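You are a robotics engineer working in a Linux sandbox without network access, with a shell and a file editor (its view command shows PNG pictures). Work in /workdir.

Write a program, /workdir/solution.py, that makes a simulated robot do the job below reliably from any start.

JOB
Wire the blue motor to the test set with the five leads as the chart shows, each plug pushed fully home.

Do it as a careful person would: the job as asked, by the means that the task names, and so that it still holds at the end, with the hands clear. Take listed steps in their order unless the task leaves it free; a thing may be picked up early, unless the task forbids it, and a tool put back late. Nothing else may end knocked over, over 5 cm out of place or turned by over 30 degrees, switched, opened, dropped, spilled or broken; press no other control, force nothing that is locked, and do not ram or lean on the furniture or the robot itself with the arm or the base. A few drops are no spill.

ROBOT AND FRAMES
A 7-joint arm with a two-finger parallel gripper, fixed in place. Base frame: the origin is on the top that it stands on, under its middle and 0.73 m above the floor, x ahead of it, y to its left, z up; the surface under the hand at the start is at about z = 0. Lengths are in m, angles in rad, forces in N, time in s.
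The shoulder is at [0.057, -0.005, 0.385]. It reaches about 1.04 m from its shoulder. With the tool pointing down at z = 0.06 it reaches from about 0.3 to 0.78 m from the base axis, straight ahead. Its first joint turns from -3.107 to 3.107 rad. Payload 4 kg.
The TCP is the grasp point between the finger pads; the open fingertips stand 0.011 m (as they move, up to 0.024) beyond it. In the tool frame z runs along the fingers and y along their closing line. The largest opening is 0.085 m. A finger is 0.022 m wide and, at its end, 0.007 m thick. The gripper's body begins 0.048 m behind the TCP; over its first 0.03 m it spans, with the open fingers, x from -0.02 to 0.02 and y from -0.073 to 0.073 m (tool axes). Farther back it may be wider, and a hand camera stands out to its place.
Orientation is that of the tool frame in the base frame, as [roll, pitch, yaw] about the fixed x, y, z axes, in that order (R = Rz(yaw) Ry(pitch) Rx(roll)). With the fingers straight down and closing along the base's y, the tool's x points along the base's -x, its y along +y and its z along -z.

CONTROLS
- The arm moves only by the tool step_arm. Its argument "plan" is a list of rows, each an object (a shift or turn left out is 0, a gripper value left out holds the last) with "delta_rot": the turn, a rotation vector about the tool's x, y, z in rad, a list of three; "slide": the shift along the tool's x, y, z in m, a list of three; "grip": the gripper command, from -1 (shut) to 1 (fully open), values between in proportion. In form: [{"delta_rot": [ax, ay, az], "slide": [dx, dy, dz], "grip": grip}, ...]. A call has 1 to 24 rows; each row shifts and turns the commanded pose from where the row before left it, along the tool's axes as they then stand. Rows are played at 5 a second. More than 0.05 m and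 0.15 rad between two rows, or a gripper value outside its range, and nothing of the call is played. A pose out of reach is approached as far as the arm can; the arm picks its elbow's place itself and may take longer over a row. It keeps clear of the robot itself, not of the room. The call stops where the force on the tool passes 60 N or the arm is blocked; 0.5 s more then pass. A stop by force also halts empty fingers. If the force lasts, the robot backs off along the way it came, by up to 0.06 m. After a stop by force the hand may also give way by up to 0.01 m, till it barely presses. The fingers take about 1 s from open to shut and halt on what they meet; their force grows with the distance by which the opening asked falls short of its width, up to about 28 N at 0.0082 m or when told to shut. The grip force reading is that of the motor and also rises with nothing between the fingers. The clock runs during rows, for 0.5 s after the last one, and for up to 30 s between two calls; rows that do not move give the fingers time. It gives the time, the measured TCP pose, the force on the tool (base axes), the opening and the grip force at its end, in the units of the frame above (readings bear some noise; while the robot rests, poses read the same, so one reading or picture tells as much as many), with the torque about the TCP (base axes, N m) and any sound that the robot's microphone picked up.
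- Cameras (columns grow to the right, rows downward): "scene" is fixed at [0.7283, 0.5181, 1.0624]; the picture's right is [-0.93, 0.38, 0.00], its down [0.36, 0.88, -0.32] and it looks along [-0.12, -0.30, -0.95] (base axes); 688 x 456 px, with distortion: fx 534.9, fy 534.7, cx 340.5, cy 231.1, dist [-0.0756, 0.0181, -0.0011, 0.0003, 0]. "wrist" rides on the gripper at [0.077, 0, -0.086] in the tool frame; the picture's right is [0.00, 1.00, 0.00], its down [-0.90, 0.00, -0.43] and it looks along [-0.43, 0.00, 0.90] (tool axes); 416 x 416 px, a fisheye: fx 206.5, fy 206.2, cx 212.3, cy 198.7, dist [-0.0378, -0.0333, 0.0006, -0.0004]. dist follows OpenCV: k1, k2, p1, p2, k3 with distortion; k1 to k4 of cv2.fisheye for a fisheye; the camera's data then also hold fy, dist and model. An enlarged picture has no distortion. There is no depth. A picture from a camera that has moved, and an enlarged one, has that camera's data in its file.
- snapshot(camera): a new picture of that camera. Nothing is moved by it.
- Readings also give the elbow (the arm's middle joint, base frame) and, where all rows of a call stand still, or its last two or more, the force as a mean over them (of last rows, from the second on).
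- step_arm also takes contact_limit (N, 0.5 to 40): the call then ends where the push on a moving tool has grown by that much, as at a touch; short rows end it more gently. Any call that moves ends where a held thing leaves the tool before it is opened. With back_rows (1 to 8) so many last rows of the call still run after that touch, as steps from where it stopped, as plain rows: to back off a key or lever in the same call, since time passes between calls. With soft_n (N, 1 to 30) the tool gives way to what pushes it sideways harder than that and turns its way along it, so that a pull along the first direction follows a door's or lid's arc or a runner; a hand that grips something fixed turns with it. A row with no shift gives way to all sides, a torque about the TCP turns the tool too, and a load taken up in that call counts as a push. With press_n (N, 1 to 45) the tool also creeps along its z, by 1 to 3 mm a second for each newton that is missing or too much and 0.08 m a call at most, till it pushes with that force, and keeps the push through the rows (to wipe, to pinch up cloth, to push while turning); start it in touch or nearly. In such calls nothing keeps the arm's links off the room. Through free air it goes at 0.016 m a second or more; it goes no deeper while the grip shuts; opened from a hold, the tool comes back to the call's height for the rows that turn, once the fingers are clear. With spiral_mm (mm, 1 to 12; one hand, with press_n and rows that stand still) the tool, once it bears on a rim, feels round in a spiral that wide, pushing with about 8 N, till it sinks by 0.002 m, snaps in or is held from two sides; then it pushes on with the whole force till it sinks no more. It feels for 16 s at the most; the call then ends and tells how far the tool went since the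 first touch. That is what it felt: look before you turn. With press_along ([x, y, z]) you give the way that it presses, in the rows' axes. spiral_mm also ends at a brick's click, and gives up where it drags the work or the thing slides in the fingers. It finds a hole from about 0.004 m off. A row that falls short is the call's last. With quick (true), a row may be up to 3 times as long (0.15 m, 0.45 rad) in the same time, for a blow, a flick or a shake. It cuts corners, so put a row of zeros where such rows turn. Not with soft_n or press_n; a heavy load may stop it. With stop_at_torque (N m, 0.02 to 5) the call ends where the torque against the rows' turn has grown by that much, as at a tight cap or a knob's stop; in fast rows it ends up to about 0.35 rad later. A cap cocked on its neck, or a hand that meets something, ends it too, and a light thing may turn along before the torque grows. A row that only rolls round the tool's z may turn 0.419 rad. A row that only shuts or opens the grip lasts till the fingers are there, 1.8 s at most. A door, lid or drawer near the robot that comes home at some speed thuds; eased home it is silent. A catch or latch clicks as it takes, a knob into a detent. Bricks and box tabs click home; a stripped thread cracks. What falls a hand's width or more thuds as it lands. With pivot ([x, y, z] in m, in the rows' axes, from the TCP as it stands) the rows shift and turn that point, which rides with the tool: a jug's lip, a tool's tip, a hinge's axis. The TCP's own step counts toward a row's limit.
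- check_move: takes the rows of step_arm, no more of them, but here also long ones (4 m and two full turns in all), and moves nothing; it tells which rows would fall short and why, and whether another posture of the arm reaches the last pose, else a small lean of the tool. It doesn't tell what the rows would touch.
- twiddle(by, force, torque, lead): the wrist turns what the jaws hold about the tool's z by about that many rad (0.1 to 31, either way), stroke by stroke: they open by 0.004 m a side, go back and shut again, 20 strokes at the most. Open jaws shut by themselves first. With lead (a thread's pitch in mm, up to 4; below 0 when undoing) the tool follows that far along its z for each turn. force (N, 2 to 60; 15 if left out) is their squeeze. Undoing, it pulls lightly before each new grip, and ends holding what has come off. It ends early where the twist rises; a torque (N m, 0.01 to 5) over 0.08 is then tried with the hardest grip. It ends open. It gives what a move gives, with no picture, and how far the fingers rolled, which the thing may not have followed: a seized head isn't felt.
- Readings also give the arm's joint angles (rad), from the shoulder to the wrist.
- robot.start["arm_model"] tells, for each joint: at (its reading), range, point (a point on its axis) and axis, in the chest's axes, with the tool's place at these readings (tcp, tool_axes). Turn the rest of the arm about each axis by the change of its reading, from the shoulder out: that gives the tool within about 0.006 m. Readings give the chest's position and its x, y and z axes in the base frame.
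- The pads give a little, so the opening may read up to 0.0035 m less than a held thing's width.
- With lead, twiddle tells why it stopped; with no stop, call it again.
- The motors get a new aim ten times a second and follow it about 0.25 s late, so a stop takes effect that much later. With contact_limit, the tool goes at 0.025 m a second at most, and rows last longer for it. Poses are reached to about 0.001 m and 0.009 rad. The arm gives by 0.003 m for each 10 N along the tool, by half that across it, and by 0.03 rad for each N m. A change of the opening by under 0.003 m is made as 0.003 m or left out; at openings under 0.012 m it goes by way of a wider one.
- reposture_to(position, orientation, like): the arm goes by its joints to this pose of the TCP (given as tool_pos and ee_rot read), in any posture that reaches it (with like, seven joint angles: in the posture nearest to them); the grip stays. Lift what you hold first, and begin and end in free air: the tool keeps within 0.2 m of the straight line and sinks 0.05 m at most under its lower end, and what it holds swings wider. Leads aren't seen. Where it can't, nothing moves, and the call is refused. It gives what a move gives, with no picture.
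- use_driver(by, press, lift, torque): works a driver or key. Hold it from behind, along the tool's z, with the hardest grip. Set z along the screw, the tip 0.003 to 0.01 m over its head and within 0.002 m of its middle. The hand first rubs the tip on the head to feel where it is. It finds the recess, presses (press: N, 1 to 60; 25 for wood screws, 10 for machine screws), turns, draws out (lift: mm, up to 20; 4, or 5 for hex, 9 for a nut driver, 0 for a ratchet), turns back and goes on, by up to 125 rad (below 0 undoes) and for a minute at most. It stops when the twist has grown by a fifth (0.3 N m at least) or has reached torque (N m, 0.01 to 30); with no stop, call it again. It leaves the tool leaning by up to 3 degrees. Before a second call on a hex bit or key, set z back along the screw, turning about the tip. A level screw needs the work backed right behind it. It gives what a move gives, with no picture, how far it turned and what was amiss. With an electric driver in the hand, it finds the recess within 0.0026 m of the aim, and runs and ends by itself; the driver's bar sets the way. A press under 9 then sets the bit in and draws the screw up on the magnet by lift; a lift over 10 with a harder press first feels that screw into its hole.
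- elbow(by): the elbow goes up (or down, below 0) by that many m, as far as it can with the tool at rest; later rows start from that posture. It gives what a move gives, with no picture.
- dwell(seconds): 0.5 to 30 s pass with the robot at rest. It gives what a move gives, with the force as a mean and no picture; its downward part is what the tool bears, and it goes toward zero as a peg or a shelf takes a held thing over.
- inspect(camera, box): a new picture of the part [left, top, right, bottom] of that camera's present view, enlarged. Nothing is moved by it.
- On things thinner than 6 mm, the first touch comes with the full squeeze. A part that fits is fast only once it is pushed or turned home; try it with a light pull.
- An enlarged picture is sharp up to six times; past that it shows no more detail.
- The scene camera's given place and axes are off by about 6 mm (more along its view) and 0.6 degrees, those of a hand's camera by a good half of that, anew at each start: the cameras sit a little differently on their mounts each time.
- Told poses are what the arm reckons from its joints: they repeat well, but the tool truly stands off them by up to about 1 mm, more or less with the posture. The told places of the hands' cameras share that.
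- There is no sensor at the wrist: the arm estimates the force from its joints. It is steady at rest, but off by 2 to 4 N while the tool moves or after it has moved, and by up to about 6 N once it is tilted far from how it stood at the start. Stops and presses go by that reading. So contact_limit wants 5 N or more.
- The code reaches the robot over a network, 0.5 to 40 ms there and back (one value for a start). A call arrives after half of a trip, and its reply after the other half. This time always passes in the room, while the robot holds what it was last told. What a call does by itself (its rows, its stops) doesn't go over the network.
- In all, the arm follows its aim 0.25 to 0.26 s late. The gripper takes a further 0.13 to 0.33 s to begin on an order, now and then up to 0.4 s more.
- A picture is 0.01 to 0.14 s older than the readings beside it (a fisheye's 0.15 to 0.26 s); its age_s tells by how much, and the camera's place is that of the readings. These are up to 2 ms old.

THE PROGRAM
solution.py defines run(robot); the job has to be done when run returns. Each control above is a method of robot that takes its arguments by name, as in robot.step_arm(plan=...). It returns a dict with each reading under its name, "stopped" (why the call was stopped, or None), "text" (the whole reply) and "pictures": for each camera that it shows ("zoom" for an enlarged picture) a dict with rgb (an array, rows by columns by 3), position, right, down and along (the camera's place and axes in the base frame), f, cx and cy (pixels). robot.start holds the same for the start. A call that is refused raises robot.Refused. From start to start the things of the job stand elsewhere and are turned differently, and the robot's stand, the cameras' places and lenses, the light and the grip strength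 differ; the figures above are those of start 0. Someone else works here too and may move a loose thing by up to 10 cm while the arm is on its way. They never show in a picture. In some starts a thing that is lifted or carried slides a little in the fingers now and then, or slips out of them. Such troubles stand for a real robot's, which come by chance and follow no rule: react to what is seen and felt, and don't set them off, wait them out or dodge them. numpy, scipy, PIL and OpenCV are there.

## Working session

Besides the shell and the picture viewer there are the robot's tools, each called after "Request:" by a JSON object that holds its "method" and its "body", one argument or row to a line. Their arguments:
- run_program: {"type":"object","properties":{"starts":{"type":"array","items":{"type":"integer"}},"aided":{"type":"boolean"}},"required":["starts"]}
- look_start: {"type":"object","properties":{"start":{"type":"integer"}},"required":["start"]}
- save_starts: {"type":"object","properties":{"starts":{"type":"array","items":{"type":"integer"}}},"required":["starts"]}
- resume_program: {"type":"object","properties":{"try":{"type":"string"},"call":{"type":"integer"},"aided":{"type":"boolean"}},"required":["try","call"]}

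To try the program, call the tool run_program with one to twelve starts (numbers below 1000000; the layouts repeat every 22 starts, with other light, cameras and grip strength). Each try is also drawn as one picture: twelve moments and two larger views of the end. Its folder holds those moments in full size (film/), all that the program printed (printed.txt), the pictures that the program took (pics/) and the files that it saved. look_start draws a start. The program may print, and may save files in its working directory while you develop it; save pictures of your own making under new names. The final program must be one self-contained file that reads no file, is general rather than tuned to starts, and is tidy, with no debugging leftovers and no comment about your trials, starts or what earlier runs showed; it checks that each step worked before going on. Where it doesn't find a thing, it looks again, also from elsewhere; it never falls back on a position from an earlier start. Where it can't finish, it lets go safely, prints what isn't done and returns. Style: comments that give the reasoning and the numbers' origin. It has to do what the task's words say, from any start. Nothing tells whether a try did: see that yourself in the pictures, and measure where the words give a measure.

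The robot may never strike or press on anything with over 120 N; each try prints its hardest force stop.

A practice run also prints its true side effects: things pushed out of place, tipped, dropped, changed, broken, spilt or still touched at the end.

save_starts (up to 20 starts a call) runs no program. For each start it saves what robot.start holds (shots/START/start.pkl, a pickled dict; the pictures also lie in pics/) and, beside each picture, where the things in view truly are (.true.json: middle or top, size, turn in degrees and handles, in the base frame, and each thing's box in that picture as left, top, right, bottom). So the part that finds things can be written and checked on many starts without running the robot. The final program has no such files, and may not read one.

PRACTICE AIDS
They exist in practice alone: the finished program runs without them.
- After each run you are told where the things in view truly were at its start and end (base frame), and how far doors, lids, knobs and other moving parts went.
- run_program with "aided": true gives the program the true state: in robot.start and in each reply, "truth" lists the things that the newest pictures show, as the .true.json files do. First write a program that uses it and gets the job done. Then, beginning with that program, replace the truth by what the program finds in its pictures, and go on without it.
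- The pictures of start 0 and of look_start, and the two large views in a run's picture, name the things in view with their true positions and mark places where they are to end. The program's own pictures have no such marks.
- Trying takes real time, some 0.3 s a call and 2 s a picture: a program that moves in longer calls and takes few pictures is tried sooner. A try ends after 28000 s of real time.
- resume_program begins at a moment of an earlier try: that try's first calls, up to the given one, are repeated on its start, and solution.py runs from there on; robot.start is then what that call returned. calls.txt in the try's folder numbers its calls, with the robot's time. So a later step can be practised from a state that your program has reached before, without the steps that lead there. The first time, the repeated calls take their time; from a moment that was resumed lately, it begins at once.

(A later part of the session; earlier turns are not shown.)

```bash
cd /workdir; python3 -c "
import json,pickle,numpy as np
for i in range(8):
    s=pickle.load(open(f'shots/{i}/start.pkl','rb'))
    print(i,s['joint angles'],s['chest position'],s['chest axes'][0], s['ee_rot'])
    for k,v in s['pictures'].items():
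        print('   ',k,v['position']-(np.array(s['tool_pos']) if k=='wrist' else 0),v['along'],v['f'],v['fy'],v['cx'],v['cy'],v['dist'],v['model'],v['rgb'].shape,v['age_s'])
"
```

```text
0 [-0.552, 0.763, -1.246, 1.401, 0.719, 1.473, 2.475] [0.0001, 0.0001, 0.3849] [1.0, -0.0004, 0.0] [-3.142, 0.003, 3.142]
    scene [0.7283 0.5181 1.0624] [-0.1207 -0.2974 -0.9471] 534.9 534.7 340.5 231.1 [-0.0756  0.0181 -0.0011  0.0003  0.    ] radial (456, 688, 3) 0.136
    wrist [-0.0769  0.      0.0854] [ 0.4315 -0.0011 -0.9021] 206.5 206.2 212.3 198.7 [-0.0378 -0.0333  0.0006 -0.0004] fisheye (416, 416, 3) 0.179
1 [-0.168, 0.682, -0.766, 1.564, 0.513, 1.105, 2.421] [0.0, -0.0002, 0.385] [1.0, 0.0, 0.0] [3.142, 0.002, -3.14]
    scene [ 1.4215 -0.6135  0.4914] [-0.8175  0.4175 -0.3968] 523.8 523.7 340.5 231.1 [-0.0756  0.0181 -0.0011  0.0003  0.    ] radial (456, 688, 3) 0.038
    wrist [-0.0769  0.      0.0861] [ 4.314e-01  2.000e-04 -9.022e-01] 206.5 206.2 212.3 198.7 [-0.0378 -0.0333  0.0006 -0.0004] fisheye (416, 416, 3) 0.205
2 [1.358, 0.414, -0.12, 1.625, 0.054, 1.107, 1.649] [0.0, 0.0001, 0.3845] [1.0, -0.0004, 0.0] [3.141, 0.0, -3.142]
    scene [1.0224 0.9969 0.4283] [-0.573  -0.7519 -0.326 ] 569.5 569.4 340.5 231.1 [-0.0756  0.0181 -0.0011  0.0003  0.    ] radial (456, 688, 3) 0.081
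    wrist [-0.077   0.      0.0858] [ 0.4306 -0.0026 -0.9025] 206.5 206.2 212.3 198.7 [-0.0378 -0.0333  0.0006 -0.0004] fisheye (416, 416, 3) 0.242
3 [-0.129, 0.681, -0.78, 1.395, 0.482, 1.26, 2.457] [-0.0, -0.0001, 0.3846] [1.0, -0.0004, 0.0] [3.138, 0.0, 3.141]
    scene [1.5263 0.3378 0.4176] [-0.9462 -0.0444 -0.3206] 562.2 562.1 340.5 231.1 [-0.0756  0.0181 -0.0011  0.0003  0.    ] radial (456, 688, 3) 0.096
    wrist [-0.0768 -0.0002  0.0859] [ 0.4308  0.0024 -0.9024] 206.5 206.2 212.3 198.7 [-0.0378 -0.0333  0.0006 -0.0004] fisheye (416, 416, 3) 0.253
4 [-0.581, 0.499, -1.131, 1.63, 0.464, 1.311, 2.517] [0.0001, 0.0002, 0.3849] [1.0, -0.0004, 0.0] [-3.142, 0.002, -3.142]
    scene [1.3458 0.8134 0.5628] [-0.7087 -0.557  -0.433 ] 538.6 538.5 340.5 231.1 [-0.0756  0.0181 -0.0011  0.0003  0.    ] radial (456, 688, 3) 0.044
    wrist [-0.0771  0.0003  0.0857] [ 4.303e-01  4.000e-04 -9.027e-01] 206.5 206.2 212.3 198.7 [-0.0378 -0.0333  0.0006 -0.0004] fisheye (416, 416, 3) 0.176
5 [-0.215, 0.817, -0.922, 1.4, 0.66, 1.246, 2.381] [0.0001, -0.0, 0.3848] [1.0, 0.0, 0.0] [3.141, 0.001, 3.142]
    scene [ 1.4838 -0.3247  0.4418] [-0.9183  0.203  -0.3398] 538.4 538.3 340.5 231.1 [-0.0756  0.0181 -0.0011  0.0003  0.    ] radial (456, 688, 3) 0.123
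    wrist [-0.077   0.0002  0.0862] [ 4.316e-01  8.000e-04 -9.021e-01] 206.5 206.2 212.3 198.7 [-0.0378 -0.0333  0.0006 -0.0004] fisheye (416, 416, 3) 0.177
6 [0.304, 0.539, 0.834, 1.443, -0.401, 1.337, -2.588] [-0.0001, 0.0, 0.3847] [1.0, -0.0004, 0.0] [3.141, 0.0, -3.142]
    scene [1.2191 0.7247 0.5458] [-0.691  -0.5307 -0.4909] 483.0 482.9 340.5 231.1 [-0.0756  0.0181 -0.0011  0.0003  0.    ] radial (456, 688, 3) 0.072
    wrist [-0.0769  0.      0.0859] [ 0.4279  0.0012 -0.9039] 206.5 206.2 212.3 198.7 [-0.0378 -0.0333  0.0006 -0.0004] fisheye (416, 416, 3) 0.192
7 [1.012, 0.583, -0.124, 1.518, 0.079, 1.045, 1.988] [0.0001, -0.0001, 0.3847] [1.0, -0.0004, 0.0] [3.142, 0.0, -3.141]
    scene [1.0201 1.071  0.558 ] [-0.5238 -0.7395 -0.4227] 569.5 569.4 340.5 231.1 [-0.0756  0.0181 -0.0011  0.0003  0.    ] radial (456, 688, 3) 0.075
    wrist [-0.0768  0.      0.0859] [ 4.305e-01 -8.000e-04 -9.026e-01] 206.5 206.2 212.3 198.7 [-0.0378 -0.0333  0.0006 -0.0004] fisheye (416, 416, 3) 0.218
```

```bash
cd /workdir; cat > solution.py <<'EOF'
import numpy as np, os, sys, time, pickle
from scipy.spatial.transform import Rotation as Rot
def pose(r): return np.array(r['tool_pos']), Rot.from_euler('xyz', r['ee_rot']).as_matrix()
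def run(robot):
    print(os.getcwd(), sys.version, os.path.exists('/workdir/shots'))
    st=robot.start
    r=st
    def go(p,R,grip=None):
        nonlocal r
        p0,R0=pose(r)
        rv=Rot.from_matrix(R0.T@R).as_rotvec()
        n=int(max(1,np.ceil(np.linalg.norm(p-p0)/0.04),np.ceil(np.linalg.norm(rv)/0.13)))
        rows=[];Rc=R0
        for i in range(n):
            row={'slide':list(Rc.T@((p-p0)/n)),'delta_rot':list(rv/n)}
            if grip is not None: row['grip']=grip
            rows.append(row);Rc=Rc@Rot.from_rotvec(rv/n).as_matrix()
        t=time.time()
        r=robot.step_arm(plan=rows)
        print('GO',time.time()-t,r['text'],list(r.keys()),list(r['pictures'].keys()))
    def insp(c,b):
        t=time.time()
        z=robot.inspect(camera=c,box=b)
        print('INSP',time.time()-t,z['text'],{k:{a:(x if a!='rgb' else x.shape) for a,x in v.items()} for k,v in z['pictures'].items()})
    print([ (t['name']) for t in st.get('truth',[])])
    insp('scene',[270,0,430,120])
    D=np.array([[-1,0,0],[0,1,0],[0,0,-1.]])
    T=D@Rot.from_rotvec([0,0.44,0]).as_matrix()
    go(np.array([0.43,0.06,0.22]),T)
    insp('wrist',[142,129,282,269])
    insp('wrist',[112,99,312,299])
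    go(np.array([0.65,0.09,0.17]),T)
    insp('wrist',[112,99,312,299])
    go(np.array([0.35,0.25,0.17]),T)
    go(np.array([0.30,0.25,0.06]),T,grip=-0.4)
    insp('wrist',[142,129,282,269])
    insp('scene',[400,100,560,260])
    t=time.time(); z=robot.snapshot(camera='wrist'); print(time.time()-t, z['text'])
    t=time.time(); z=robot.check_move(plan=[{'slide':[-0.7,0,0]}]); print(time.time()-t, z)
EOF
python3 -c "import mujoco; print(mujoco.__version__)"
```

```text
3.10.0
```

Request:
{"method": "run_program", "body": {
  "starts": [0],
  "aided": true
}}

```text
start 0: the program ran to its end; ended at 9 s after 12 calls; force stops 0; side effects: none; picture: runs/003_start0/film.png
truly, at the start (base frame, m): red test lead middle [0.563, 0.268, 0.002]; red plug middle [0.873, 0.281, 0.006], turned 30.0 degrees; red plug middle [0.254, 0.255, 0.006], turned 52.0 degrees; black test lead middle [0.631, 0.202, 0.003]; black plug middle [0.939, 0.188, 0.006], turned 84.0 degrees; black plug middle [0.326, 0.225, 0.006], turned -75.0 degrees; yellow test lead middle [0.492, 0.32, 0.002]; yellow plug middle [0.801, 0.315, 0.006], turned 62.0 degrees; yellow plug middle [0.182, 0.325, 0.006], turned 51.0 degrees; blue test lead middle [0.461, 0.215, 0.002]; blue plug middle [0.765, 0.227, 0.006], turned 109.0 degrees; blue plug middle [0.155, 0.202, 0.006], turned 93.0 degrees; green test lead middle [0.488, 0.289, 0.002]; green plug middle [0.796, 0.298, 0.006], turned 91.0 degrees; green plug middle [0.179, 0.295, 0.006], turned 80.0 degrees; blue motor middle [0.384, 0.061, 0.069], turned 164.0 degrees
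truly, at the end (base frame, m): red test lead middle [0.563, 0.268, 0.002]; red plug middle [0.873, 0.281, 0.006], turned 30.0 degrees; red plug middle [0.254, 0.255, 0.006], turned 52.0 degrees; black test lead middle [0.631, 0.202, 0.003]; black plug middle [0.939, 0.188, 0.006], turned 84.0 degrees; black plug middle [0.326, 0.225, 0.006], turned -75.0 degrees; yellow test lead middle [0.492, 0.32, 0.002]; yellow plug middle [0.801, 0.315, 0.006], turned 62.0 degrees; yellow plug middle [0.182, 0.325, 0.006], turned 51.0 degrees; blue test lead middle [0.461, 0.215, 0.002]; blue plug middle [0.765, 0.227, 0.006], turned 109.0 degrees; blue plug middle [0.155, 0.202, 0.006], turned 93.0 degrees; green test lead middle [0.488, 0.289, 0.002]; green plug middle [0.796, 0.298, 0.006], turned 91.0 degrees; green plug middle [0.179, 0.295, 0.006], turned 80.0 degrees; blue motor middle [0.384, 0.061, 0.069], turned 164.0 degrees
rom here)', 'truth': [{'name': 'red test lead', 'centre': [0.563, 0.268, 0.002], 'corners': [[0.282, 0.256, 0.006], [0.844, 0.278, 0.006], [0.844, 0.278, 0.006], [0.282, 0.256, 0.006]], 'top_z': 0.006}, {'name': 'red plug', 'centre': [0.873, 0.281, 0.006], 'size': [0.013, 0.013, 0.055], 'yaw': 30.0, 'tilt': 90, 'foot_top_z': [0.0, 0.013]}, {'name': 'red plug', 'centre': [0.254, 0.255, 0.006], 'size': [0.013, 0.013, 0.055], 'yaw': 52.0, 'tilt': 90, 'foot_top_z': [0.0, 0.013]}, {'name': 'black test lead', 'centre': [0.631, 0.202, 0.003], 'corners': [[0.911, 0.191, 0.006], [0.911, 0.191, 0.006], [0.354, 0.226, 0.006], [0.354, 0.226, 0.006]], 'top_z': 0.006}, {'name': 'black plug', 'centre': [0.939, 0.188, 0.006], 'size': [0.013, 0.013, 0.055], 'yaw': 84.0, 'tilt': 90, 'foot_top_z': [0.0, 0.013]}, {'name': 'black plug', 'centre': [0.326, 0.225, 0.006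], 'size': [0.013, 0.013, 0.055], 'yaw': -75.0, 'tilt': 90, 'foot_top_z': [0.0, 0.013]}, {'name': 'yellow test lead', 'centre': [0.492, 0.32, 0.002], 'corners': [[0.211, 0.324, 0.006], [0.773, 0.316, 0.006], [0.773, 0.316, 0.006], [0.211, 0.324, 0.006]], 'top_z': 0.006}, {'name': 'yellow plug', 'centre': [0.801, 0.315, 0.006], 'size': [0.013, 0.013, 0.055], 'yaw': 62.0, 'tilt': 90, 'foot_top_z': [0.0, 0.013]}, {'name': 'yellow plug', 'centre': [0.182, 0.325, 0.006], 'size': [0.013, 0.013, 0.055], 'yaw': 51.0, 'tilt': 90, 'foot_top_z': [0.0, 0.013]}, {'name': 'blue test lead', 'centre': [0.461, 0.215, 0.002], 'corners': [[0.183, 0.203, 0.006], [0.737, 0.227, 0.007], [0.737, 0.227, 0.007], [0.183, 0.203, 0.006]], 'top_z': 0.007}, {'name': 'blue plug', 'centre': [0.765, 0.227, 0.006], 'size': [0.013, 0.013, 0.055], 'yaw': 109.0, 'tilt': 90, 'foot_top_z': [0.0, 0.013]}, {'name': 'blue plug', 'centre': [0.155, 0.202, 0.006], 'size': [0.013, 0.013, 0.055], 'yaw': 93.0, 'tilt': 90, 'foot_top_z': [0.0, 0.013]}, {'name': 'green test lead', 'centre': [0.488, 0.289, 0.002], 'corners': [[0.208, 0.294, 0.006], [0.768, 0.294, 0.006], [0.768, 0.294, 0.006], [0.208, 0.294, 0.006]], 'top_z': 0.006}, {'name': 'green plug', 'centre': [0.796, 0.298, 0.006], 'size': [0.013, 0.013, 0.055], 'yaw': 91.0, 'tilt': 90, 'foot_top_z': [0.0, 0.013]}, {'name': 'green plug', 'centre': [0.179, 0.295, 0.006], 'size': [0.013, 0.013, 0.055], 'yaw': 80.0, 'tilt': 90, 'foot_top_z': [0.0, 0.013]}, {'name': 'blue motor', 'centre': [0.384, 0.061, 0.069], 'size': [0.224, 0.122, 0.138], 'yaw': 164.0, 'tilt': 0, 'foot_top_z': [0.0, 0.138]}], 'pictures': {}}
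```

```bash
cd /workdir; ls -R runs/003_start0 | head -70; cut -c1-600 runs/003_start0/printed.txt | grep -v -E "^(chest|elbow|wrist_t|finger|gripper)" | cut -c1-420| head -70; cat runs/003_start0/calls.txt | cut -c1-150
```

```text
runs/003_start0:
calls.txt
film
film.png
pics
printed.txt
solution.py

runs/003_start0/film:
00_0s.png
01_0s.png
02_0s.png
03_7s.png
04_7s.png
05_7s.png
06_7s.png
07_7s.png
08_7s.png
09_9s.png
10_9s.png
11_9s.png

runs/003_start0/pics:
000_scene.json
000_scene.png
000_wrist.json
000_wrist.png
001_zoom.json
001_zoom.png
003_zoom.json
003_zoom.png
004_zoom.json
004_zoom.png
006_zoom.json
006_zoom.png
010_zoom.json
010_zoom.png
011_zoom.json
011_zoom.png
012_wrist.json
012_wrist.png
/workdir/runs/003_start0 3.13.15 (main, Aug  5 2026, 12:25:43) [GCC 15.3.0] True
['red test lead', 'red plug', 'red plug', 'black test lead', 'black plug', 'black plug', 'yellow test lead', 'yellow plug', 'yellow plug', 'blue test lead', 'blue plug', 'blue plug', 'green test lead', 'green plug', 'green plug', 'blue motor']
INSP 0.7479326725006104 3.67 times; it has an f, cx and cy of its own {'zoom': {'position': array([0.7283, 0.5181, 1.0624]), 'right': array([-0.9266,  0.3762,  0.    ]), 'down': array([ 0.3562,  0.8775, -0.321 ]), 'along': array([-0.1207, -0.2974, -0.9471]), 'f': 1965.4, 'cx': 308.5, 'cy': 861.6, 'age_s': 0.119, 'rgb': (452, 688, 3)}}
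GO 0.6872119903564453 time_s: 1.8
tool_pos: [0.4299, 0.0603, 0.2199]
ee_rot: [3.14, -0.44, 3.14]
contact_force: [-0.5, 1.7, -1.4]
joint angles: [-0.457, 1.005, -1.105, 1.574, 0.625, 1.484, 2.368]
joints allow a turn about the tool's z of: [6.283, -1.047]
INSP 0.4935169219970703 2.70 times; it has an f, cx and cy of its own {'zoom': {'position': array([0.3971, 0.0601, 0.3304]), 'right': array([0.0029, 1.    , 0.0017]), 'down': array([ 1.    , -0.0029,  0.0033]), 'along': array([ 0.0033,  0.0017, -1.    ]), 'f': 557.7, 'cx': 208.7, 'cy': 206.9, 'age_s': 0.166, 'rgb': (416, 416, 3)}}
INSP 0.5049331188201904 1.67 times; it has an f, cx and cy of its own {'zoom': {'position': array([0.3972, 0.0601, 0.3305]), 'right': array([0.003 , 1.    , 0.0018]), 'down': array([ 1.    , -0.003 ,  0.0036]), 'along': array([ 0.0036,  0.0018, -1.    ]), 'f': 345.8, 'cx': 208.6, 'cy': 207.0, 'age_s': 0.183, 'rgb': (416, 416, 3)}}
GO 0.9959309101104736 time_s: 4.0
tool_pos: [0.6503, 0.09, 0.1702]
ee_rot: [3.138, -0.44, 3.14]
contact_force: [0.2, 0.2, 1.1]
joint angles: [0.056, 1.442, -0.925, 0.206, 0.806, 2.002, 2.894]
joints allow a turn about the tool's z of: [5.934, -0.175]
INSP 0.5034489631652832 1.67 times; it has an f, cx and cy of its own {'zoom': {'position': array([0.6176, 0.09  , 0.2803]), 'right': array([0.0035, 1.    , 0.0028]), 'down': array([ 1.    , -0.0035,  0.0027]), 'along': array([ 0.0027,  0.0028, -1.    ]), 'f': 345.8, 'cx': 208.6, 'cy': 207.0, 'age_s': 0.176, 'rgb': (416, 416, 3)}}
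GO 1.0169143676757812 time_s: 6.8
tool_pos: [0.3486, 0.2491, 0.1693]
ee_rot: [-3.134, -0.433, -3.136]
contact_force: [-0.1, 0.8, -0.1]
joint angles: [-0.047, 1.08, -1.089, 1.67, 0.62, 1.232, 1.951]
joints allow a turn about the tool's z of: [6.283, -1.571]
GO 0.998016357421875 time_s: 8.4
tool_pos: [0.2991, 0.2506, 0.0604]
ee_rot: [3.142, -0.447, 3.135]
contact_force: [-2.8, 1.0, -1.1]
joint angles: [0.023, 1.229, -0.937, 1.826, 0.77, 0.937, 1.833]
joints allow a turn about the tool's z of: [6.283, -1.571]
INSP 0.4746253490447998 2.70 times; it has an f, cx and cy of its own {'zoom': {'position': array([0.2671, 0.2507, 0.1708]), 'right': array([ 7.8e-03,  1.0e+00, -3.0e-04]), 'down': array([ 1.    , -0.0078, -0.004 ]), 'along': array([-4.e-03, -3.e-04, -1.e+00]), 'f': 557.7, 'cx': 208.7, 'cy': 206.9, 'age_s': 0.159, 'rgb': (416, 416, 3)}}
INSP 0.6562619209289551 2.78 times; it has an f, cx and cy of its own {'zoom': {'position': array([0.7283, 0.5181, 1.0624]), 'right': array([-0.9266,  0.3762,  0.    ]), 'down': array([ 0.3562,  0.8775, -0.321 ]), 'along': array([-0.1207, -0.2974, -0.9471]), 'f': 1488.4, 'cx': -49.2, 'cy': 370.4, 'age_s': 0.133, 'rgb': (452, 688, 3)}}
0.5771510601043701 taken
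0.36428022384643555 {'stopped': None, 'text': 'would fall short: row 1 (row 1: joint 4 at its end (1 is at the shoulder); short by 0.372 m and 0.0 rad; no clear posture reaches the last pose from here)', 'would fall short': 'row 1 (row 1: joint 4 at its end (1 is at the shoulder); short by 0.372 m and 0.0 rad; no clear posture reaches the last pose from here)', 'truth': [{'name': 'red test lead', 'centre': [0.563, 0.
1 0.1 s inspect
2 1.8 s step_arm
3 1.8 s inspect
4 1.8 s inspect
5 4.0 s step_arm
6 4.1 s inspect
7 6.8 s step_arm
8 8.4 s step_arm
9 8.5 s inspect
10 8.5 s inspect
11 8.6 s snapshot
12 8.6 s check_move
```

```bash
cd /workdir; cat > mont.py <<'EOF'
import sys,cv2,numpy as np
def mont(files,out,cols=3,h=416):
    ims=[]
    for f in files:
        im=cv2.imread(f) if isinstance(f,str) else f
        im=cv2.resize(im,(int(im.shape[1]*h/im.shape[0]),h),interpolation=cv2.INTER_AREA if im.shape[0]>h else cv2.INTER_CUBIC)
        if isinstance(f,str): cv2.putText(im,f.split('/')[-1][:-4],(4,14),0,0.45,(0,0,255),1)
        ims.append(im)
    rows=[np.hstack(ims[i:i+cols]) for i in range(0,len(ims),cols)]
    W=max(r.shape[1] for r in rows)
    cv2.imwrite(out,np.vstack([np.pad(r,((0,0),(0,W-r.shape[1]),(0,0))) for r in rows]))
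if __name__=='__main__':
    mont(sys.argv[3:],'/workdir/v/m.png',int(sys.argv[1]),int(sys.argv[2]))
EOF
P=runs/003_start0/pics; python3 mont.py 3 416 $P/001_zoom.png $P/003_zoom.png $P/006_zoom.png $P/011_zoom.png $P/010_zoom.png $P/012_wrist.png
```

```text
(no output)
```

View /workdir/v/m.png

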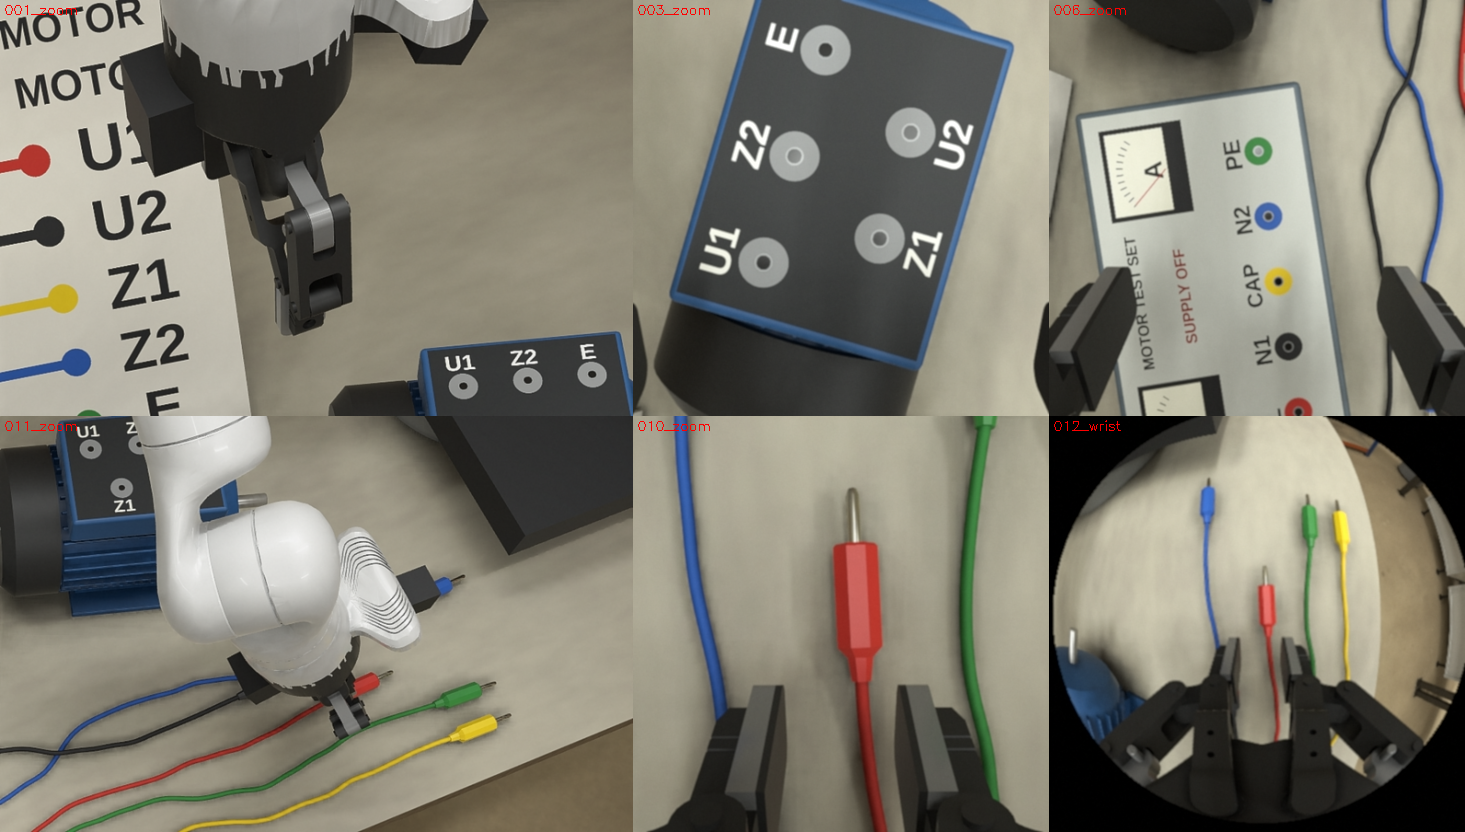

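```bash
cd /workdir; python3 -c "
import json
for i in (6,8,11,20,14):
    t=json.load(open(f'shots/{i}/pics/000_scene.true.json'))['things']
    print(i,[x for x in t if 'plug' not in x['name'] and 'lead' not in x['name']])
"
cat > ortho.py <<'EOF'
import cv2,numpy as np,pickle
def project(pic,P):
    P=np.asarray(P,float);sh=P.shape[:-1]
    R=np.array([pic['right'],pic['down'],pic['along']]);Q=(P.reshape(-1,3)-pic['position'])@R.T
    m=pic.get('model');f=pic['f'];fy=pic.get('fy',f)
    if m=='fisheye':
        r=np.hypot(Q[:,0],Q[:,1])+1e-12;th=np.arctan2(r,Q[:,2]);k=pic['dist']
        td=th*(1+k[0]*th**2+k[1]*th**4+k[2]*th**6+k[3]*th**8);x=Q[:,0]/r*td;y=Q[:,1]/r*td
        x[th>1.2]=1e3
    else:
        x=Q[:,0]/Q[:,2];y=Q[:,1]/Q[:,2]
        if m=='radial':
            k1,k2,p1,p2,k3=pic['dist'];r2=x*x+y*y;g=1+k1*r2+k2*r2**2+k3*r2**3
            x,y=x*g+2*p1*x*y+p2*(r2+2*x*x),y*g+p1*(r2+2*y*y)+2*p2*x*y
        x[Q[:,2]<=0]=1e3
    return np.stack([f*x+pic['cx'],fy*y+pic['cy']],-1).reshape(*sh,2)
def ortho(pic,z,x0,x1,y0,y1,res):
    X,Y=np.meshgrid(np.arange(x1,x0,-res),np.arange(y0,y1,res))
    uv=project(pic,np.dstack([X,Y,np.full_like(X,z)])).astype(np.float32)
    return cv2.remap(np.ascontiguousarray(pic['rgb'][...,::-1]),uv[...,0],uv[...,1],cv2.INTER_CUBIC)
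EOF
python3 -c "
from ortho import *
from mont import mont
ims=[]
for i in (10,13,15,21,7,1):
    s=pickle.load(open(f'shots/{i}/start.pkl','rb'))
    im=s['pictures']['wrist']['rgb'][...,::-1].copy();cv2.putText(im,str(i),(5,20),0,.7,(0,0,255),2);ims.append(im)
mont(ims,'v/m.png',3,460)
"
```

```text
6 [{'name': 'wiring chart', 'centre': [0.62, -0.165, 0.133], 'size': [0.42, 0.193, 0.265], 'yaw': 175.0, 'tilt': 0, 'foot_top_z': [0.0, 0.265], 'box': [82, 92, 298, 272]}]
8 [{'name': 'wiring chart', 'centre': [0.605, -0.193, 0.133], 'size': [0.42, 0.193, 0.265], 'yaw': -173.0, 'tilt': 0, 'foot_top_z': [0.0, 0.265], 'box': [39, 50, 240, 271]}]
11 [{'name': 'wiring chart', 'centre': [0.68, -0.119, 0.133], 'size': [0.42, 0.193, 0.265], 'yaw': -180.0, 'tilt': 0, 'foot_top_z': [0.0, 0.265], 'box': [15, 8, 292, 258]}]
20 [{'name': 'wiring chart', 'centre': [0.606, -0.018, 0.133], 'size': [0.42, 0.193, 0.265], 'yaw': 173.0, 'tilt': 0, 'foot_top_z': [0.0, 0.265], 'box': [54, 83, 295, 279]}]
14 [{'name': 'motor test set', 'centre': [0.591, 0.13, 0.035], 'size': [0.24, 0.14, 0.07], 'yaw': 168.0, 'tilt': 0, 'foot_top_z': [0.0, 0.07], 'box': [217, 169, 360, 282]}]
```

View /workdir/v/m.png

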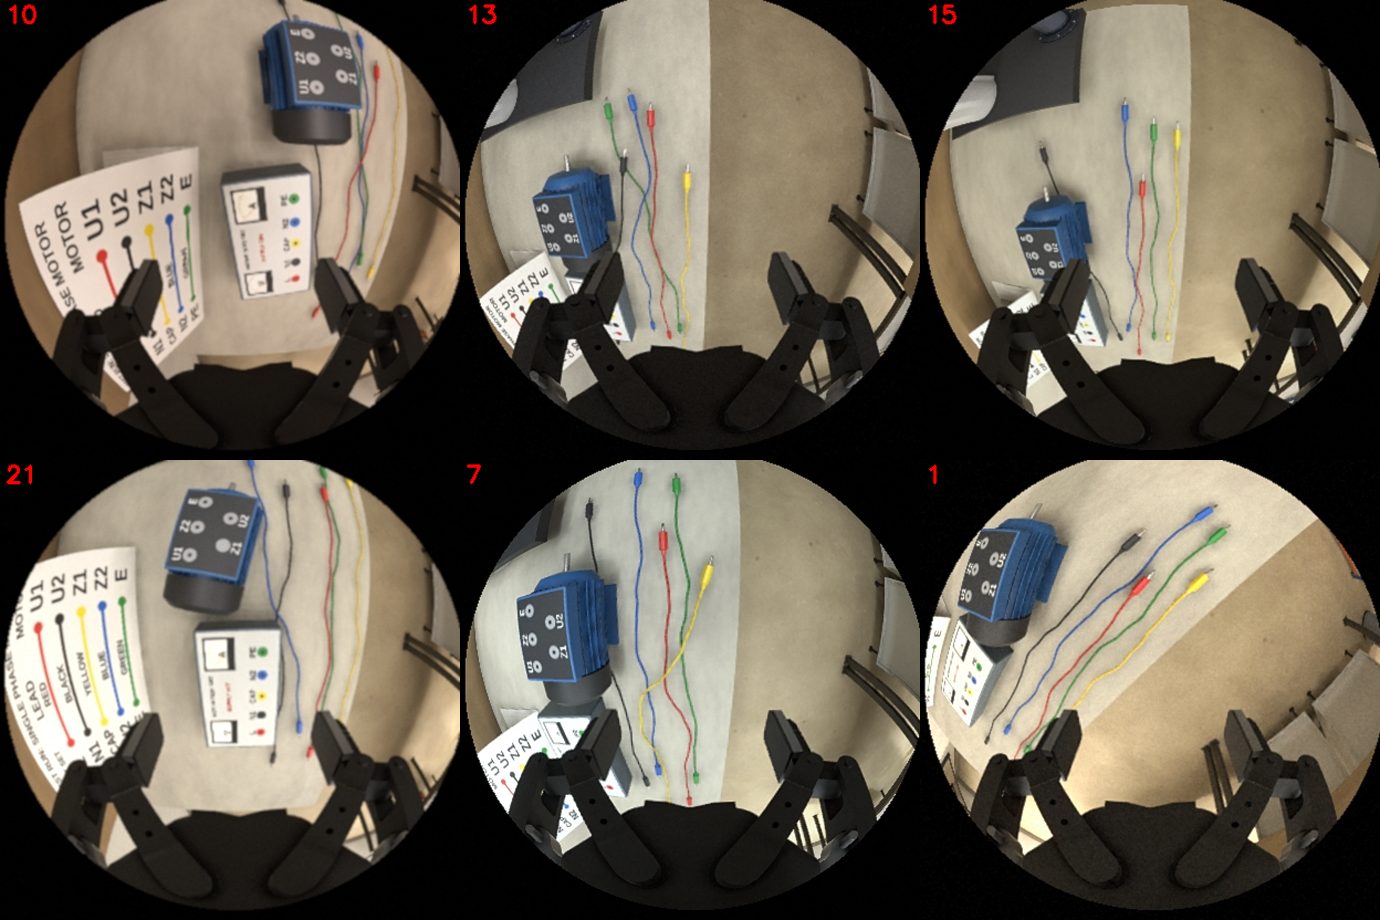

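```bash
cd /workdir; cat > dev.py <<'EOF'
import numpy as np, os, sys, time, pickle, cv2
from scipy.spatial.transform import Rotation as Rot
from ortho import project
np.set_printoptions(precision=4,suppress=True,linewidth=160)
def rv2m(v): return Rot.from_rotvec(v).as_matrix()
def m2rv(M): return Rot.from_matrix(M).as_rotvec()
def pose(r): return np.array(r['tool_pos'],float), Rot.from_euler('xyz', r['ee_rot']).as_matrix()
def ori(psi,beta):
    # camera side at azimuth psi, tool z tilted by beta toward it
    return rv2m([0,0,psi])@np.diag([1.,-1,-1])@rv2m([0,beta,0])
rad=np.radians
class Kin:
    def __init__(s,st):
        m=st['arm_model'];c=np.array(st['chest position'])
        s.q0=np.array(m['at']);s.lim=np.array(m['range']);s.pt=np.array(m['point'])+c
        s.ax=np.array(m['axis']);s.ax/=np.linalg.norm(s.ax,axis=1)[:,None]
        s.p0=np.array(m['tcp'])+c;s.R0=Rot.from_matrix(np.array(m['tool_axes']).T).as_matrix()
    def fk(s,q):
        R=np.eye(3);t=np.zeros(3);P=[];A=[]
        for i in range(7):
            P.append(R@s.pt[i]+t);A.append(R@s.ax[i])
            Ri=cv2.Rodrigues(s.ax[i]*(q[i]-s.q0[i]))[0]
            t=t+R@(s.pt[i]-Ri@s.pt[i]);R=R@Ri
        return R@s.p0+t,R@s.R0,np.array(P),np.array(A)
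    def ik(s,p,R,q,it=60):
        q=np.array(q,float)
        for k in range(it):
            pc,Rc,P,A=s.fk(q)
            e=np.r_[p-pc,0.3*cv2.Rodrigues(R@Rc.T)[0].ravel()]
            if np.linalg.norm(e)<2e-4: return q,True
            J=np.vstack([np.cross(A,pc-P).T,0.3*A.T])
            dq=J.T@np.linalg.solve(J@J.T+1e-4*np.eye(6),e)
            dq*=min(1,0.4/np.abs(dq).max())
            q=np.clip(q+dq,s.lim[:,0]+.02,s.lim[:,1]-.02)
        return q,False
class Dev:
    def __init__(s,robot):
        s.rb=robot;s.r=robot.start;s.pics=[]
        s.kin=Kin(robot.start) if 'arm_model' in robot.start else None
    @property
    def p(s): return pose(s.r)[0]
    @property
    def R(s): return pose(s.r)[1]
    def log(s,tag=''):
        r=s.r;print(tag,'t',r['time_s'],'p',r['tool_pos'],'F',r['contact_force'],'T',r['wrist_torque'],'gap',r['finger_gap'],r['gripper_force'],'q',r['joint angles'],'stop',r['stopped'],
          [l for l in r['text'].split('\n') if l.split(':')[0] not in('time_s','tool_pos','ee_rot','contact_force','wrist_torque','finger_gap','gripper_force','joint angles','elbow','chest position','chest axes',"joints allow a turn about the tool's z of")])
    def rows(s,way,v=0.03,w=0.12,pivot=None):
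        p0,R0=pose(s.r);rows=[]
        for p,R in way:
            p=np.array(p,float);rv=m2rv(R0.T@R)
            n=int(max(1,np.ceil(np.linalg.norm(p-p0)/v),np.ceil(np.linalg.norm(rv)/w)));Rc=R0
            for i in range(n):
                rows.append({'slide':[float(x) for x in Rc.T@((p-p0)/n)],'delta_rot':[float(x) for x in rv/n]});Rc=Rc@rv2m(rv/n)
            p0,R0=p,R
        return rows
    def path(s,way,grip=None,v=0.03,w=0.12,tag='go',**k):
        rows=s.rows(way,v,w)
        if grip is not None: rows[0]['grip']=grip
        for i in range(0,len(rows),24):
            s.r=s.rb.step_arm(plan=rows[i:i+24],**k)
            if s.r['stopped']: break
        s.log(tag)
    def go(s,p,R=None,**k): s.path([(p,s.R if R is None else R)],**k)
    def grip(s,gap):
        s.r=s.rb.step_arm(plan=[{'grip':float(np.clip(2*gap/0.085-1,-1,1))}]);s.log('grip')
    def dwell(s,t=0.5): s.r=s.rb.dwell(seconds=t)
    def repost(s,p,R,like=None):
        k={} if like is None else {'like':[float(x) for x in like]}
        s.r=s.rb.reposture_to(position=[float(x) for x in p],orientation=[float(x) for x in Rot.from_matrix(R).as_euler('xyz')],**k);s.log('repost')
    def keep(s,pic,tag):
        pic=dict(pic);pic['tag']=tag;pic['tp'],pic['tR']=pose(s.r);s.pics.append(pic)
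        cv2.imwrite(f'p{len(s.pics):02d}_{tag}.png',pic['rgb'][...,::-1]);pickle.dump(s.pics,open('pics.pkl','wb'));return pic
    def snap(s,cam='wrist',tag='s'):
        z=s.rb.snapshot(camera=cam);s.truth=z.get('truth');return s.keep(z['pictures'][cam],tag)
    def insp(s,cam,box,tag='z'):
        z=s.rb.inspect(camera=cam,box=[int(round(b)) for b in box]);return s.keep(z['pictures']['zoom'],tag)
    def scene_at(s,P,half=0.15,tag='sc'):
        if not hasattr(s,'sc'): s.sc=s.rb.start['pictures'].get('scene') or s.rb.snapshot(camera='scene')['pictures']['scene']
        u,v=project(s.sc,np.array(P));h=half*s.sc['f']/np.linalg.norm(s.sc['position']-P);h=min(h,227)
        w=h*1.5;u=np.clip(u,w,688-w);v=np.clip(v,h,456-h)
        return s.insp('scene',[u-w,v-h,u+w,v+h],tag)
EOF
cat > solution.py <<'EOF'
import sys
sys.path.insert(0,'/workdir')
from exp import run
EOF
cat > exp.py <<'EOF'
from dev import *
def run(robot):
    d=Dev(robot)
    sc=robot.start['pictures']['scene']
    P=np.array([0.5,0.4,0.2]);v=P-sc['position'];az=np.arctan2(v[1],v[0])
    print(np.degrees(az))
    d.go([0.5,0.4,0.3],ori(az+rad(-90),0),grip=-0.7)
    d.go(P)
    d.dwell();d.scene_at(P+[0,0,0.12],0.17,'side')
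    d.go(P,ori(az+rad(180),0));d.dwell();d.scene_at(P+[0,0,0.12],0.17,'front')
    d.insp('wrist',[177,170,247,240],'f');d.insp('wrist',[142,160,282,300],'f');d.insp('wrist',[10,100,150,240],'off');d.insp('wrist',[60,50,360,350],'wide')
    d.go(P,ori(az+rad(90),0));d.dwell();d.scene_at(P+[0,0,0.12],0.17,'side2')
    for pic in d.pics: print({k:v for k,v in pic.items() if k not in('rgb','tR')})
    for i in range(3): d.r=robot.step_arm(plan=[{'slide':[0.0005,0,0]}]);d.log()
    for i in range(3): d.r=robot.step_arm(plan=[{}]);d.log()
EOF
```

```text
(no output)
```

Request:
{"method": "run_program", "body": {
  "starts": [2]
}}

```text
start 2: the program ran to its end; ended at 19 s after 20 calls; force stops 0; side effects: none; picture: runs/004_start2/film.png
truly, at the start (base frame, m): red test lead middle [0.494, 0.326, 0.003]; red plug middle [0.799, 0.316, 0.006], turned 71.0 degrees; red plug middle [0.186, 0.348, 0.006], turned 89.0 degrees; black test lead middle [0.504, 0.336, 0.005]; black plug middle [0.804, 0.373, 0.006], turned -91.0 degrees; black plug middle [0.205, 0.294, 0.006], turned 119.0 degrees; yellow test lead middle [0.439, 0.434, 0.002]; yellow plug middle [0.748, 0.441, 0.006], turned 64.0 degrees; yellow plug middle [0.129, 0.426, 0.006], turned 59.0 degrees; blue test lead middle [0.418, 0.312, 0.004]; blue plug middle [0.722, 0.336, 0.006], turned 107.0 degrees; blue plug middle [0.112, 0.311, 0.006], turned -89.0 degrees; green test lead middle [0.417, 0.376, 0.002]; green plug middle [0.726, 0.386, 0.006], turned 79.0 degrees; green plug middle [0.107, 0.365, 0.006], turned 80.0 degrees; blue motor middle [0.333, 0.167, 0.069], turned 171.0 degrees
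truly, at the end (base frame, m): red test lead middle [0.494, 0.326, 0.003]; red plug middle [0.799, 0.316, 0.006], turned 71.0 degrees; red plug middle [0.186, 0.348, 0.006], turned 89.0 degrees; black test lead middle [0.504, 0.336, 0.005]; black plug middle [0.804, 0.373, 0.006], turned -91.0 degrees; black plug middle [0.205, 0.294, 0.006], turned 119.0 degrees; yellow test lead middle [0.439, 0.434, 0.002]; yellow plug middle [0.748, 0.441, 0.006], turned 64.0 degrees; yellow plug middle [0.129, 0.426, 0.006], turned 59.0 degrees; blue test lead middle [0.418, 0.312, 0.004]; blue plug middle [0.722, 0.336, 0.006], turned 107.0 degrees; blue plug middle [0.112, 0.311, 0.006], turned -89.0 degrees; green test lead middle [0.417, 0.376, 0.002]; green plug middle [0.726, 0.386, 0.006], turned 79.0 degrees; green plug middle [0.107, 0.365, 0.006], turned 80.0 degrees; motor test set middle [0.602, 0.168, 0.035], turned 175.0 degrees
p': array([0.5006, 0.4007, 0.1999])}
{'position': array([0.5513, 0.458 , 0.2863]), 'right': array([ 0.7484, -0.6632,  0.0031]), 'down': array([-0.601 , -0.6762,  0.4262]), 'along': array([-0.2805, -0.3208, -0.9047]), 'f': 1196.1, 'cx': 209.8, 'cy': 169.7, 'age_s': 0.23, 'tag': 'f', 'tp': array([0.5006, 0.4007, 0.1999])}
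{'position': array([0.5513, 0.458 , 0.2863]), 'right': array([ 0.7484, -0.6632,  0.0031]), 'down': array([-0.601 , -0.6762,  0.4262]), 'along': array([-0.2805, -0.3208, -0.9047]), 'f': 526.0, 'cx': 208.9, 'cy': 109.5, 'age_s': 0.213, 'tag': 'f', 'tp': array([0.5006, 0.4007, 0.1999])}
{'position': array([0.5513, 0.458 , 0.2863]), 'right': array([ 0.7484, -0.6632,  0.0031]), 'down': array([-0.601 , -0.6762,  0.4262]), 'along': array([-0.2806, -0.3208, -0.9047]), 'f': 163.5, 'cx': 350.5, 'cy': 350.5, 'age_s': 0.22, 'tag': 'off', 'tp': array([0.5006, 0.4007, 0.1999])}
{'position': array([0.5513, 0.458 , 0.2863]), 'right': array([ 0.7484, -0.6632,  0.0031]), 'down': array([-0.601 , -0.6762,  0.4262]), 'along': array([-0.2806, -0.3209, -0.9046]), 'f': 97.0, 'cx': 207.8, 'cy': 207.8, 'age_s': 0.213, 'tag': 'wide', 'tp': array([0.5006, 0.4007, 0.1999])}
{'position': array([1.0224, 0.9969, 0.4283]), 'right': array([-0.7954,  0.6061,  0.    ]), 'down': array([ 0.1976,  0.2593, -0.9454]), 'along': array([-0.573 , -0.7519, -0.326 ]), 'f': 1042.3, 'cx': 270.2, 'cy': 431.9, 'age_s': 0.087, 'tag': 'side2', 'tp': array([0.4996, 0.3996, 0.2004])}
 t 15.3 p [0.5005, 0.399, 0.2003] F [0.4, 0.0, 0.5] T [0.05, 0.11, -0.04] gap 0.0127 0.0 q [1.119, 0.967, 0.829, 1.234, -0.702, 1.225, -0.998] stop None []
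 t 16.1 p [0.5004, 0.399, 0.2002] F [0.3, 0.1, 0.6] T [0.04, 0.1, -0.04] gap 0.0127 0.1 q [1.119, 0.967, 0.829, 1.234, -0.702, 1.225, -1.0] stop None []
 t 16.8 p [0.5015, 0.3984, 0.2003] F [0.8, 0.9, 1.0] T [-0.09, 0.19, 0.04] gap 0.0127 0.1 q [1.115, 0.967, 0.829, 1.234, -0.702, 1.225, -0.998] stop None []
 t 17.5 p [0.5014, 0.3984, 0.2001] F [0.8, 0.9, 1.1] T [-0.08, 0.2, 0.04] gap 0.0127 0.2 q [1.117, 0.967, 0.829, 1.234, -0.702, 1.225, -0.998] stop None ['mean force: [0.84, 0.91, 1.01]']
 t 18.2 p [0.5014, 0.3984, 0.2002] F [0.7, 0.9, 1.1] T [-0.07, 0.19, 0.04] gap 0.0127 0.1 q [1.117, 0.967, 0.829, 1.234, -0.702, 1.225, -0.998] stop None ['mean force: [0.81, 0.9, 1.01]']
 t 19.0 p [0.5014, 0.3984, 0.2002] F [1.0, 1.0, 1.0] T [-0.09, 0.22, 0.05] gap 0.0127 0.0 q [1.117, 0.967, 0.829, 1.234, -0.702, 1.225, -0.998] stop None ['mean force: [0.83, 0.91, 1.0]']
```

```bash
cd /workdir; cat > hand.py <<'EOF'
from dev import *
from mont import mont
P=pickle.load(open('runs/004_start2/pics.pkl','rb'))
ims=[]
for pic in P:
    im=pic['rgb'][...,::-1].copy()
    if pic['tag'] in('side','side2','front'):
        ax=1 if pic['tag']=='front' else 0
        res=0.0006
        A,Z=np.meshgrid(np.arange(-0.15,0.15,res),np.arange(-0.3,0.05,res))
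        T=np.zeros(A.shape+(3,));T[...,ax]=A;T[...,2]=Z
        uv=project(pic,T@pic['tR'].T+pic['tp']).astype(np.float32)
        im=cv2.remap(im,uv[...,0],uv[...,1],cv2.INTER_CUBIC)
        im=(255*(im/255.)**0.6).astype(np.uint8)
        for a in np.arange(-0.15,0.15,0.05): cv2.line(im,(int((a+.15)/res),0),(int((a+.15)/res),999),(0,255,0),1)
        for a in np.arange(-0.3,0.05,0.05): cv2.line(im,(0,int((a+.3)/res)),(999,int((a+.3)/res)),(0,255,0),1)
        ims.append(im)
mont(ims,'v/m.png',3,583)
EOF
python3 hand.py
```

```text
(no output)
```

View /workdir/v/m.png

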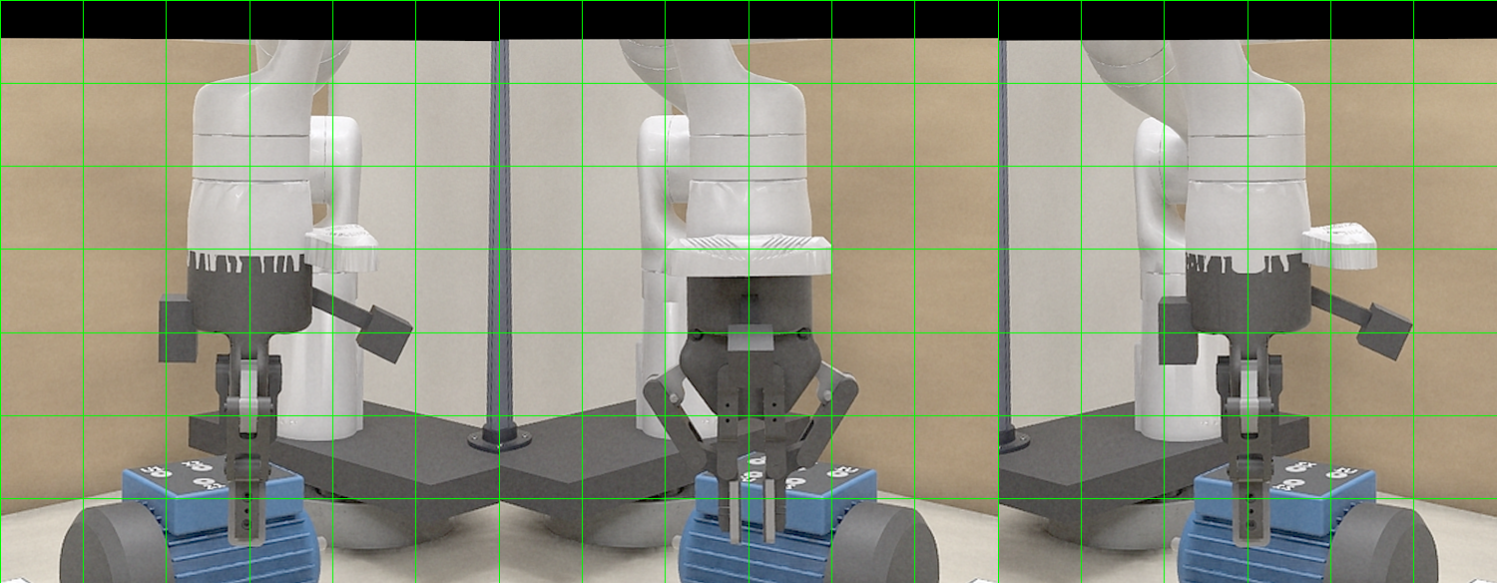

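```bash
cd /workdir; cat > exp.py <<'EOF'
from dev import *
def run(robot):
    d=Dev(robot)
    th=rad(42)
    G=np.array([-0.011,0,0.024])+0.005*np.array([np.cos(th),0,-np.sin(th)])
    dt=np.array([np.sin(th),0,np.cos(th)])
    c=np.array([0.254,0.255,0.006]);a=np.array([-0.028,-0.001,0]);a/=np.linalg.norm(a)
    g=c-0.0095*a
    R=ori(np.arctan2(a[1],a[0]),np.pi/2-th)
    p=g-R@G
    q,ok=d.kin.ik(p+[0,0,0.15],R,[-0.6,1.0,0,1.7,2.0,-1.0,0]);print(q,ok)
    d.repost(p+[0,0,0.15],R,q)
    d.go(p+[0,0,0.04],R,grip=2*0.024/0.085-1)
    d.dwell();d.insp('wrist',[162,150,262,250],'pre')
    d.go(p,R,v=0.01)
    d.insp('wrist',[172,170,252,250],'down')
    d.grip(0)
    d.insp('wrist',[172,170,252,250],'shut')
    d.go(p+[0,0,0.2],R)
    d.insp('wrist',[172,170,252,250],'lift');d.scene_at([0.45,0.15,0.1],0.25)
    S=np.array([0.4088,0.0733,0.138])
    R2=ori(rad(-90-16),-th)
    tip=G+dt*0.038
    p2=S-R2@tip
    d.go(p2+[0,0,0.08],R2)
    d.go(p2+[0,0,0.01],R2);d.dwell()
    d.insp('wrist',[172,170,252,250],'over');d.scene_at([0.45,0.15,0.1],0.25);d.scene_at(S,0.07)
EOF
```

```text
(no output)
```

Request:
{"method": "run_program", "body": {
  "starts": [0],
  "aided": true
}}

```text
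start 0: the program ran to its end; ended at 28 s after 17 calls; force stops 0; side effects: te red lead b is still touched; picture: runs/005_start0/film.png
truly, at the start (base frame, m): red test lead middle [0.563, 0.268, 0.002]; red plug middle [0.873, 0.281, 0.006], turned 30.0 degrees; red plug middle [0.254, 0.255, 0.006], turned 52.0 degrees; black test lead middle [0.631, 0.202, 0.003]; black plug middle [0.939, 0.188, 0.006], turned 84.0 degrees; black plug middle [0.326, 0.225, 0.006], turned -75.0 degrees; yellow test lead middle [0.492, 0.32, 0.002]; yellow plug middle [0.801, 0.315, 0.006], turned 62.0 degrees; yellow plug middle [0.182, 0.325, 0.006], turned 51.0 degrees; blue test lead middle [0.461, 0.215, 0.002]; blue plug middle [0.765, 0.227, 0.006], turned 109.0 degrees; blue plug middle [0.155, 0.202, 0.006], turned 93.0 degrees; green test lead middle [0.488, 0.289, 0.002]; green plug middle [0.796, 0.298, 0.006], turned 91.0 degrees; green plug middle [0.179, 0.295, 0.006], turned 80.0 degrees; blue motor middle [0.384, 0.061, 0.069], turned 164.0 degrees
truly, at the end (base frame, m): red test lead middle [0.554, 0.181, 0.084]; red plug middle [0.8, 0.282, 0.007], turned -67.0 degrees; red plug middle [0.409, 0.073, 0.175], turned -107.0 degrees; black test lead middle [0.631, 0.202, 0.003]; black plug middle [0.939, 0.188, 0.006], turned 84.0 degrees; black plug middle [0.326, 0.225, 0.006], turned -75.0 degrees; yellow test lead middle [0.492, 0.32, 0.002]; yellow plug middle [0.801, 0.315, 0.006], turned 62.0 degrees; yellow plug middle [0.182, 0.325, 0.006], turned 51.0 degrees; blue test lead middle [0.461, 0.215, 0.002]; blue plug middle [0.765, 0.227, 0.006], turned 85.0 degrees; blue plug middle [0.155, 0.202, 0.006], turned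 93.0 degrees; green test lead middle [0.488, 0.289, 0.002]; green plug middle [0.796, 0.298, 0.006], turned -74.0 degrees; green plug middle [0.179, 0.295, 0.006], turned 80.0 degrees; blue motor middle [0.384, 0.061, 0.069], turned 164.0 degrees
[ 0.4681  0.9274 -0.1103  1.6035  2.836  -1.3748 -0.3525] True
repost t 13.7 p [0.2737, 0.2562, 0.175] F [-2.1, 1.4, 0.3] T [0.06, 0.09, 0.11] gap 0.0851 0.0 q [0.499, 0.927, -0.061, 1.6, 2.806, -1.388, -0.316] stop None []
go t 15.1 p [0.2746, 0.2551, 0.0651] F [-0.7, 1.1, -0.6] T [0.14, 0.25, 0.16] gap 0.0239 0.1 q [0.529, 1.148, -0.012, 1.555, 2.768, -1.232, -0.232] stop None []
go t 17.7 p [0.2738, 0.256, 0.025] F [-1.8, 2.8, -1.0] T [-0.12, 0.32, 0.14] gap 0.0239 0.0 q [0.525, 1.237, -0.012, 1.515, 2.756, -1.189, -0.201] stop None []
grip t 19.1 p [0.2739, 0.256, 0.0252] F [-1.6, 3.1, -0.7] T [-0.21, 0.31, 0.19] gap 0.0129 27.6 q [0.525, 1.237, -0.012, 1.515, 2.758, -1.189, -0.201] stop None ['mean force: [-1.7, 2.96, -0.78]']
go t 21.1 p [0.2731, 0.2558, 0.2256] F [-0.7, 1.8, -0.5] T [0.23, 0.19, 0.2] gap 0.0129 27.9 q [0.538, 0.827, 0.003, 1.599, 2.775, -1.496, -0.323] stop None []
go t 25.3 p [0.4033, 0.0537, 0.2666] F [-0.3, -0.2, -0.8] T [-0.01, -0.01, -0.11] gap 0.0129 27.6 q [-1.014, 0.522, -0.723, 2.21, 2.487, -0.686, 2.189] stop None []
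go t 26.4 p [0.4027, 0.0558, 0.1965] F [-0.2, 1.3, -2.1] T [-0.22, -0.01, -0.28] gap 0.0129 27.8 q [-0.967, 0.745, -0.698, 2.258, 2.468, -0.452, 2.314] stop None []
```

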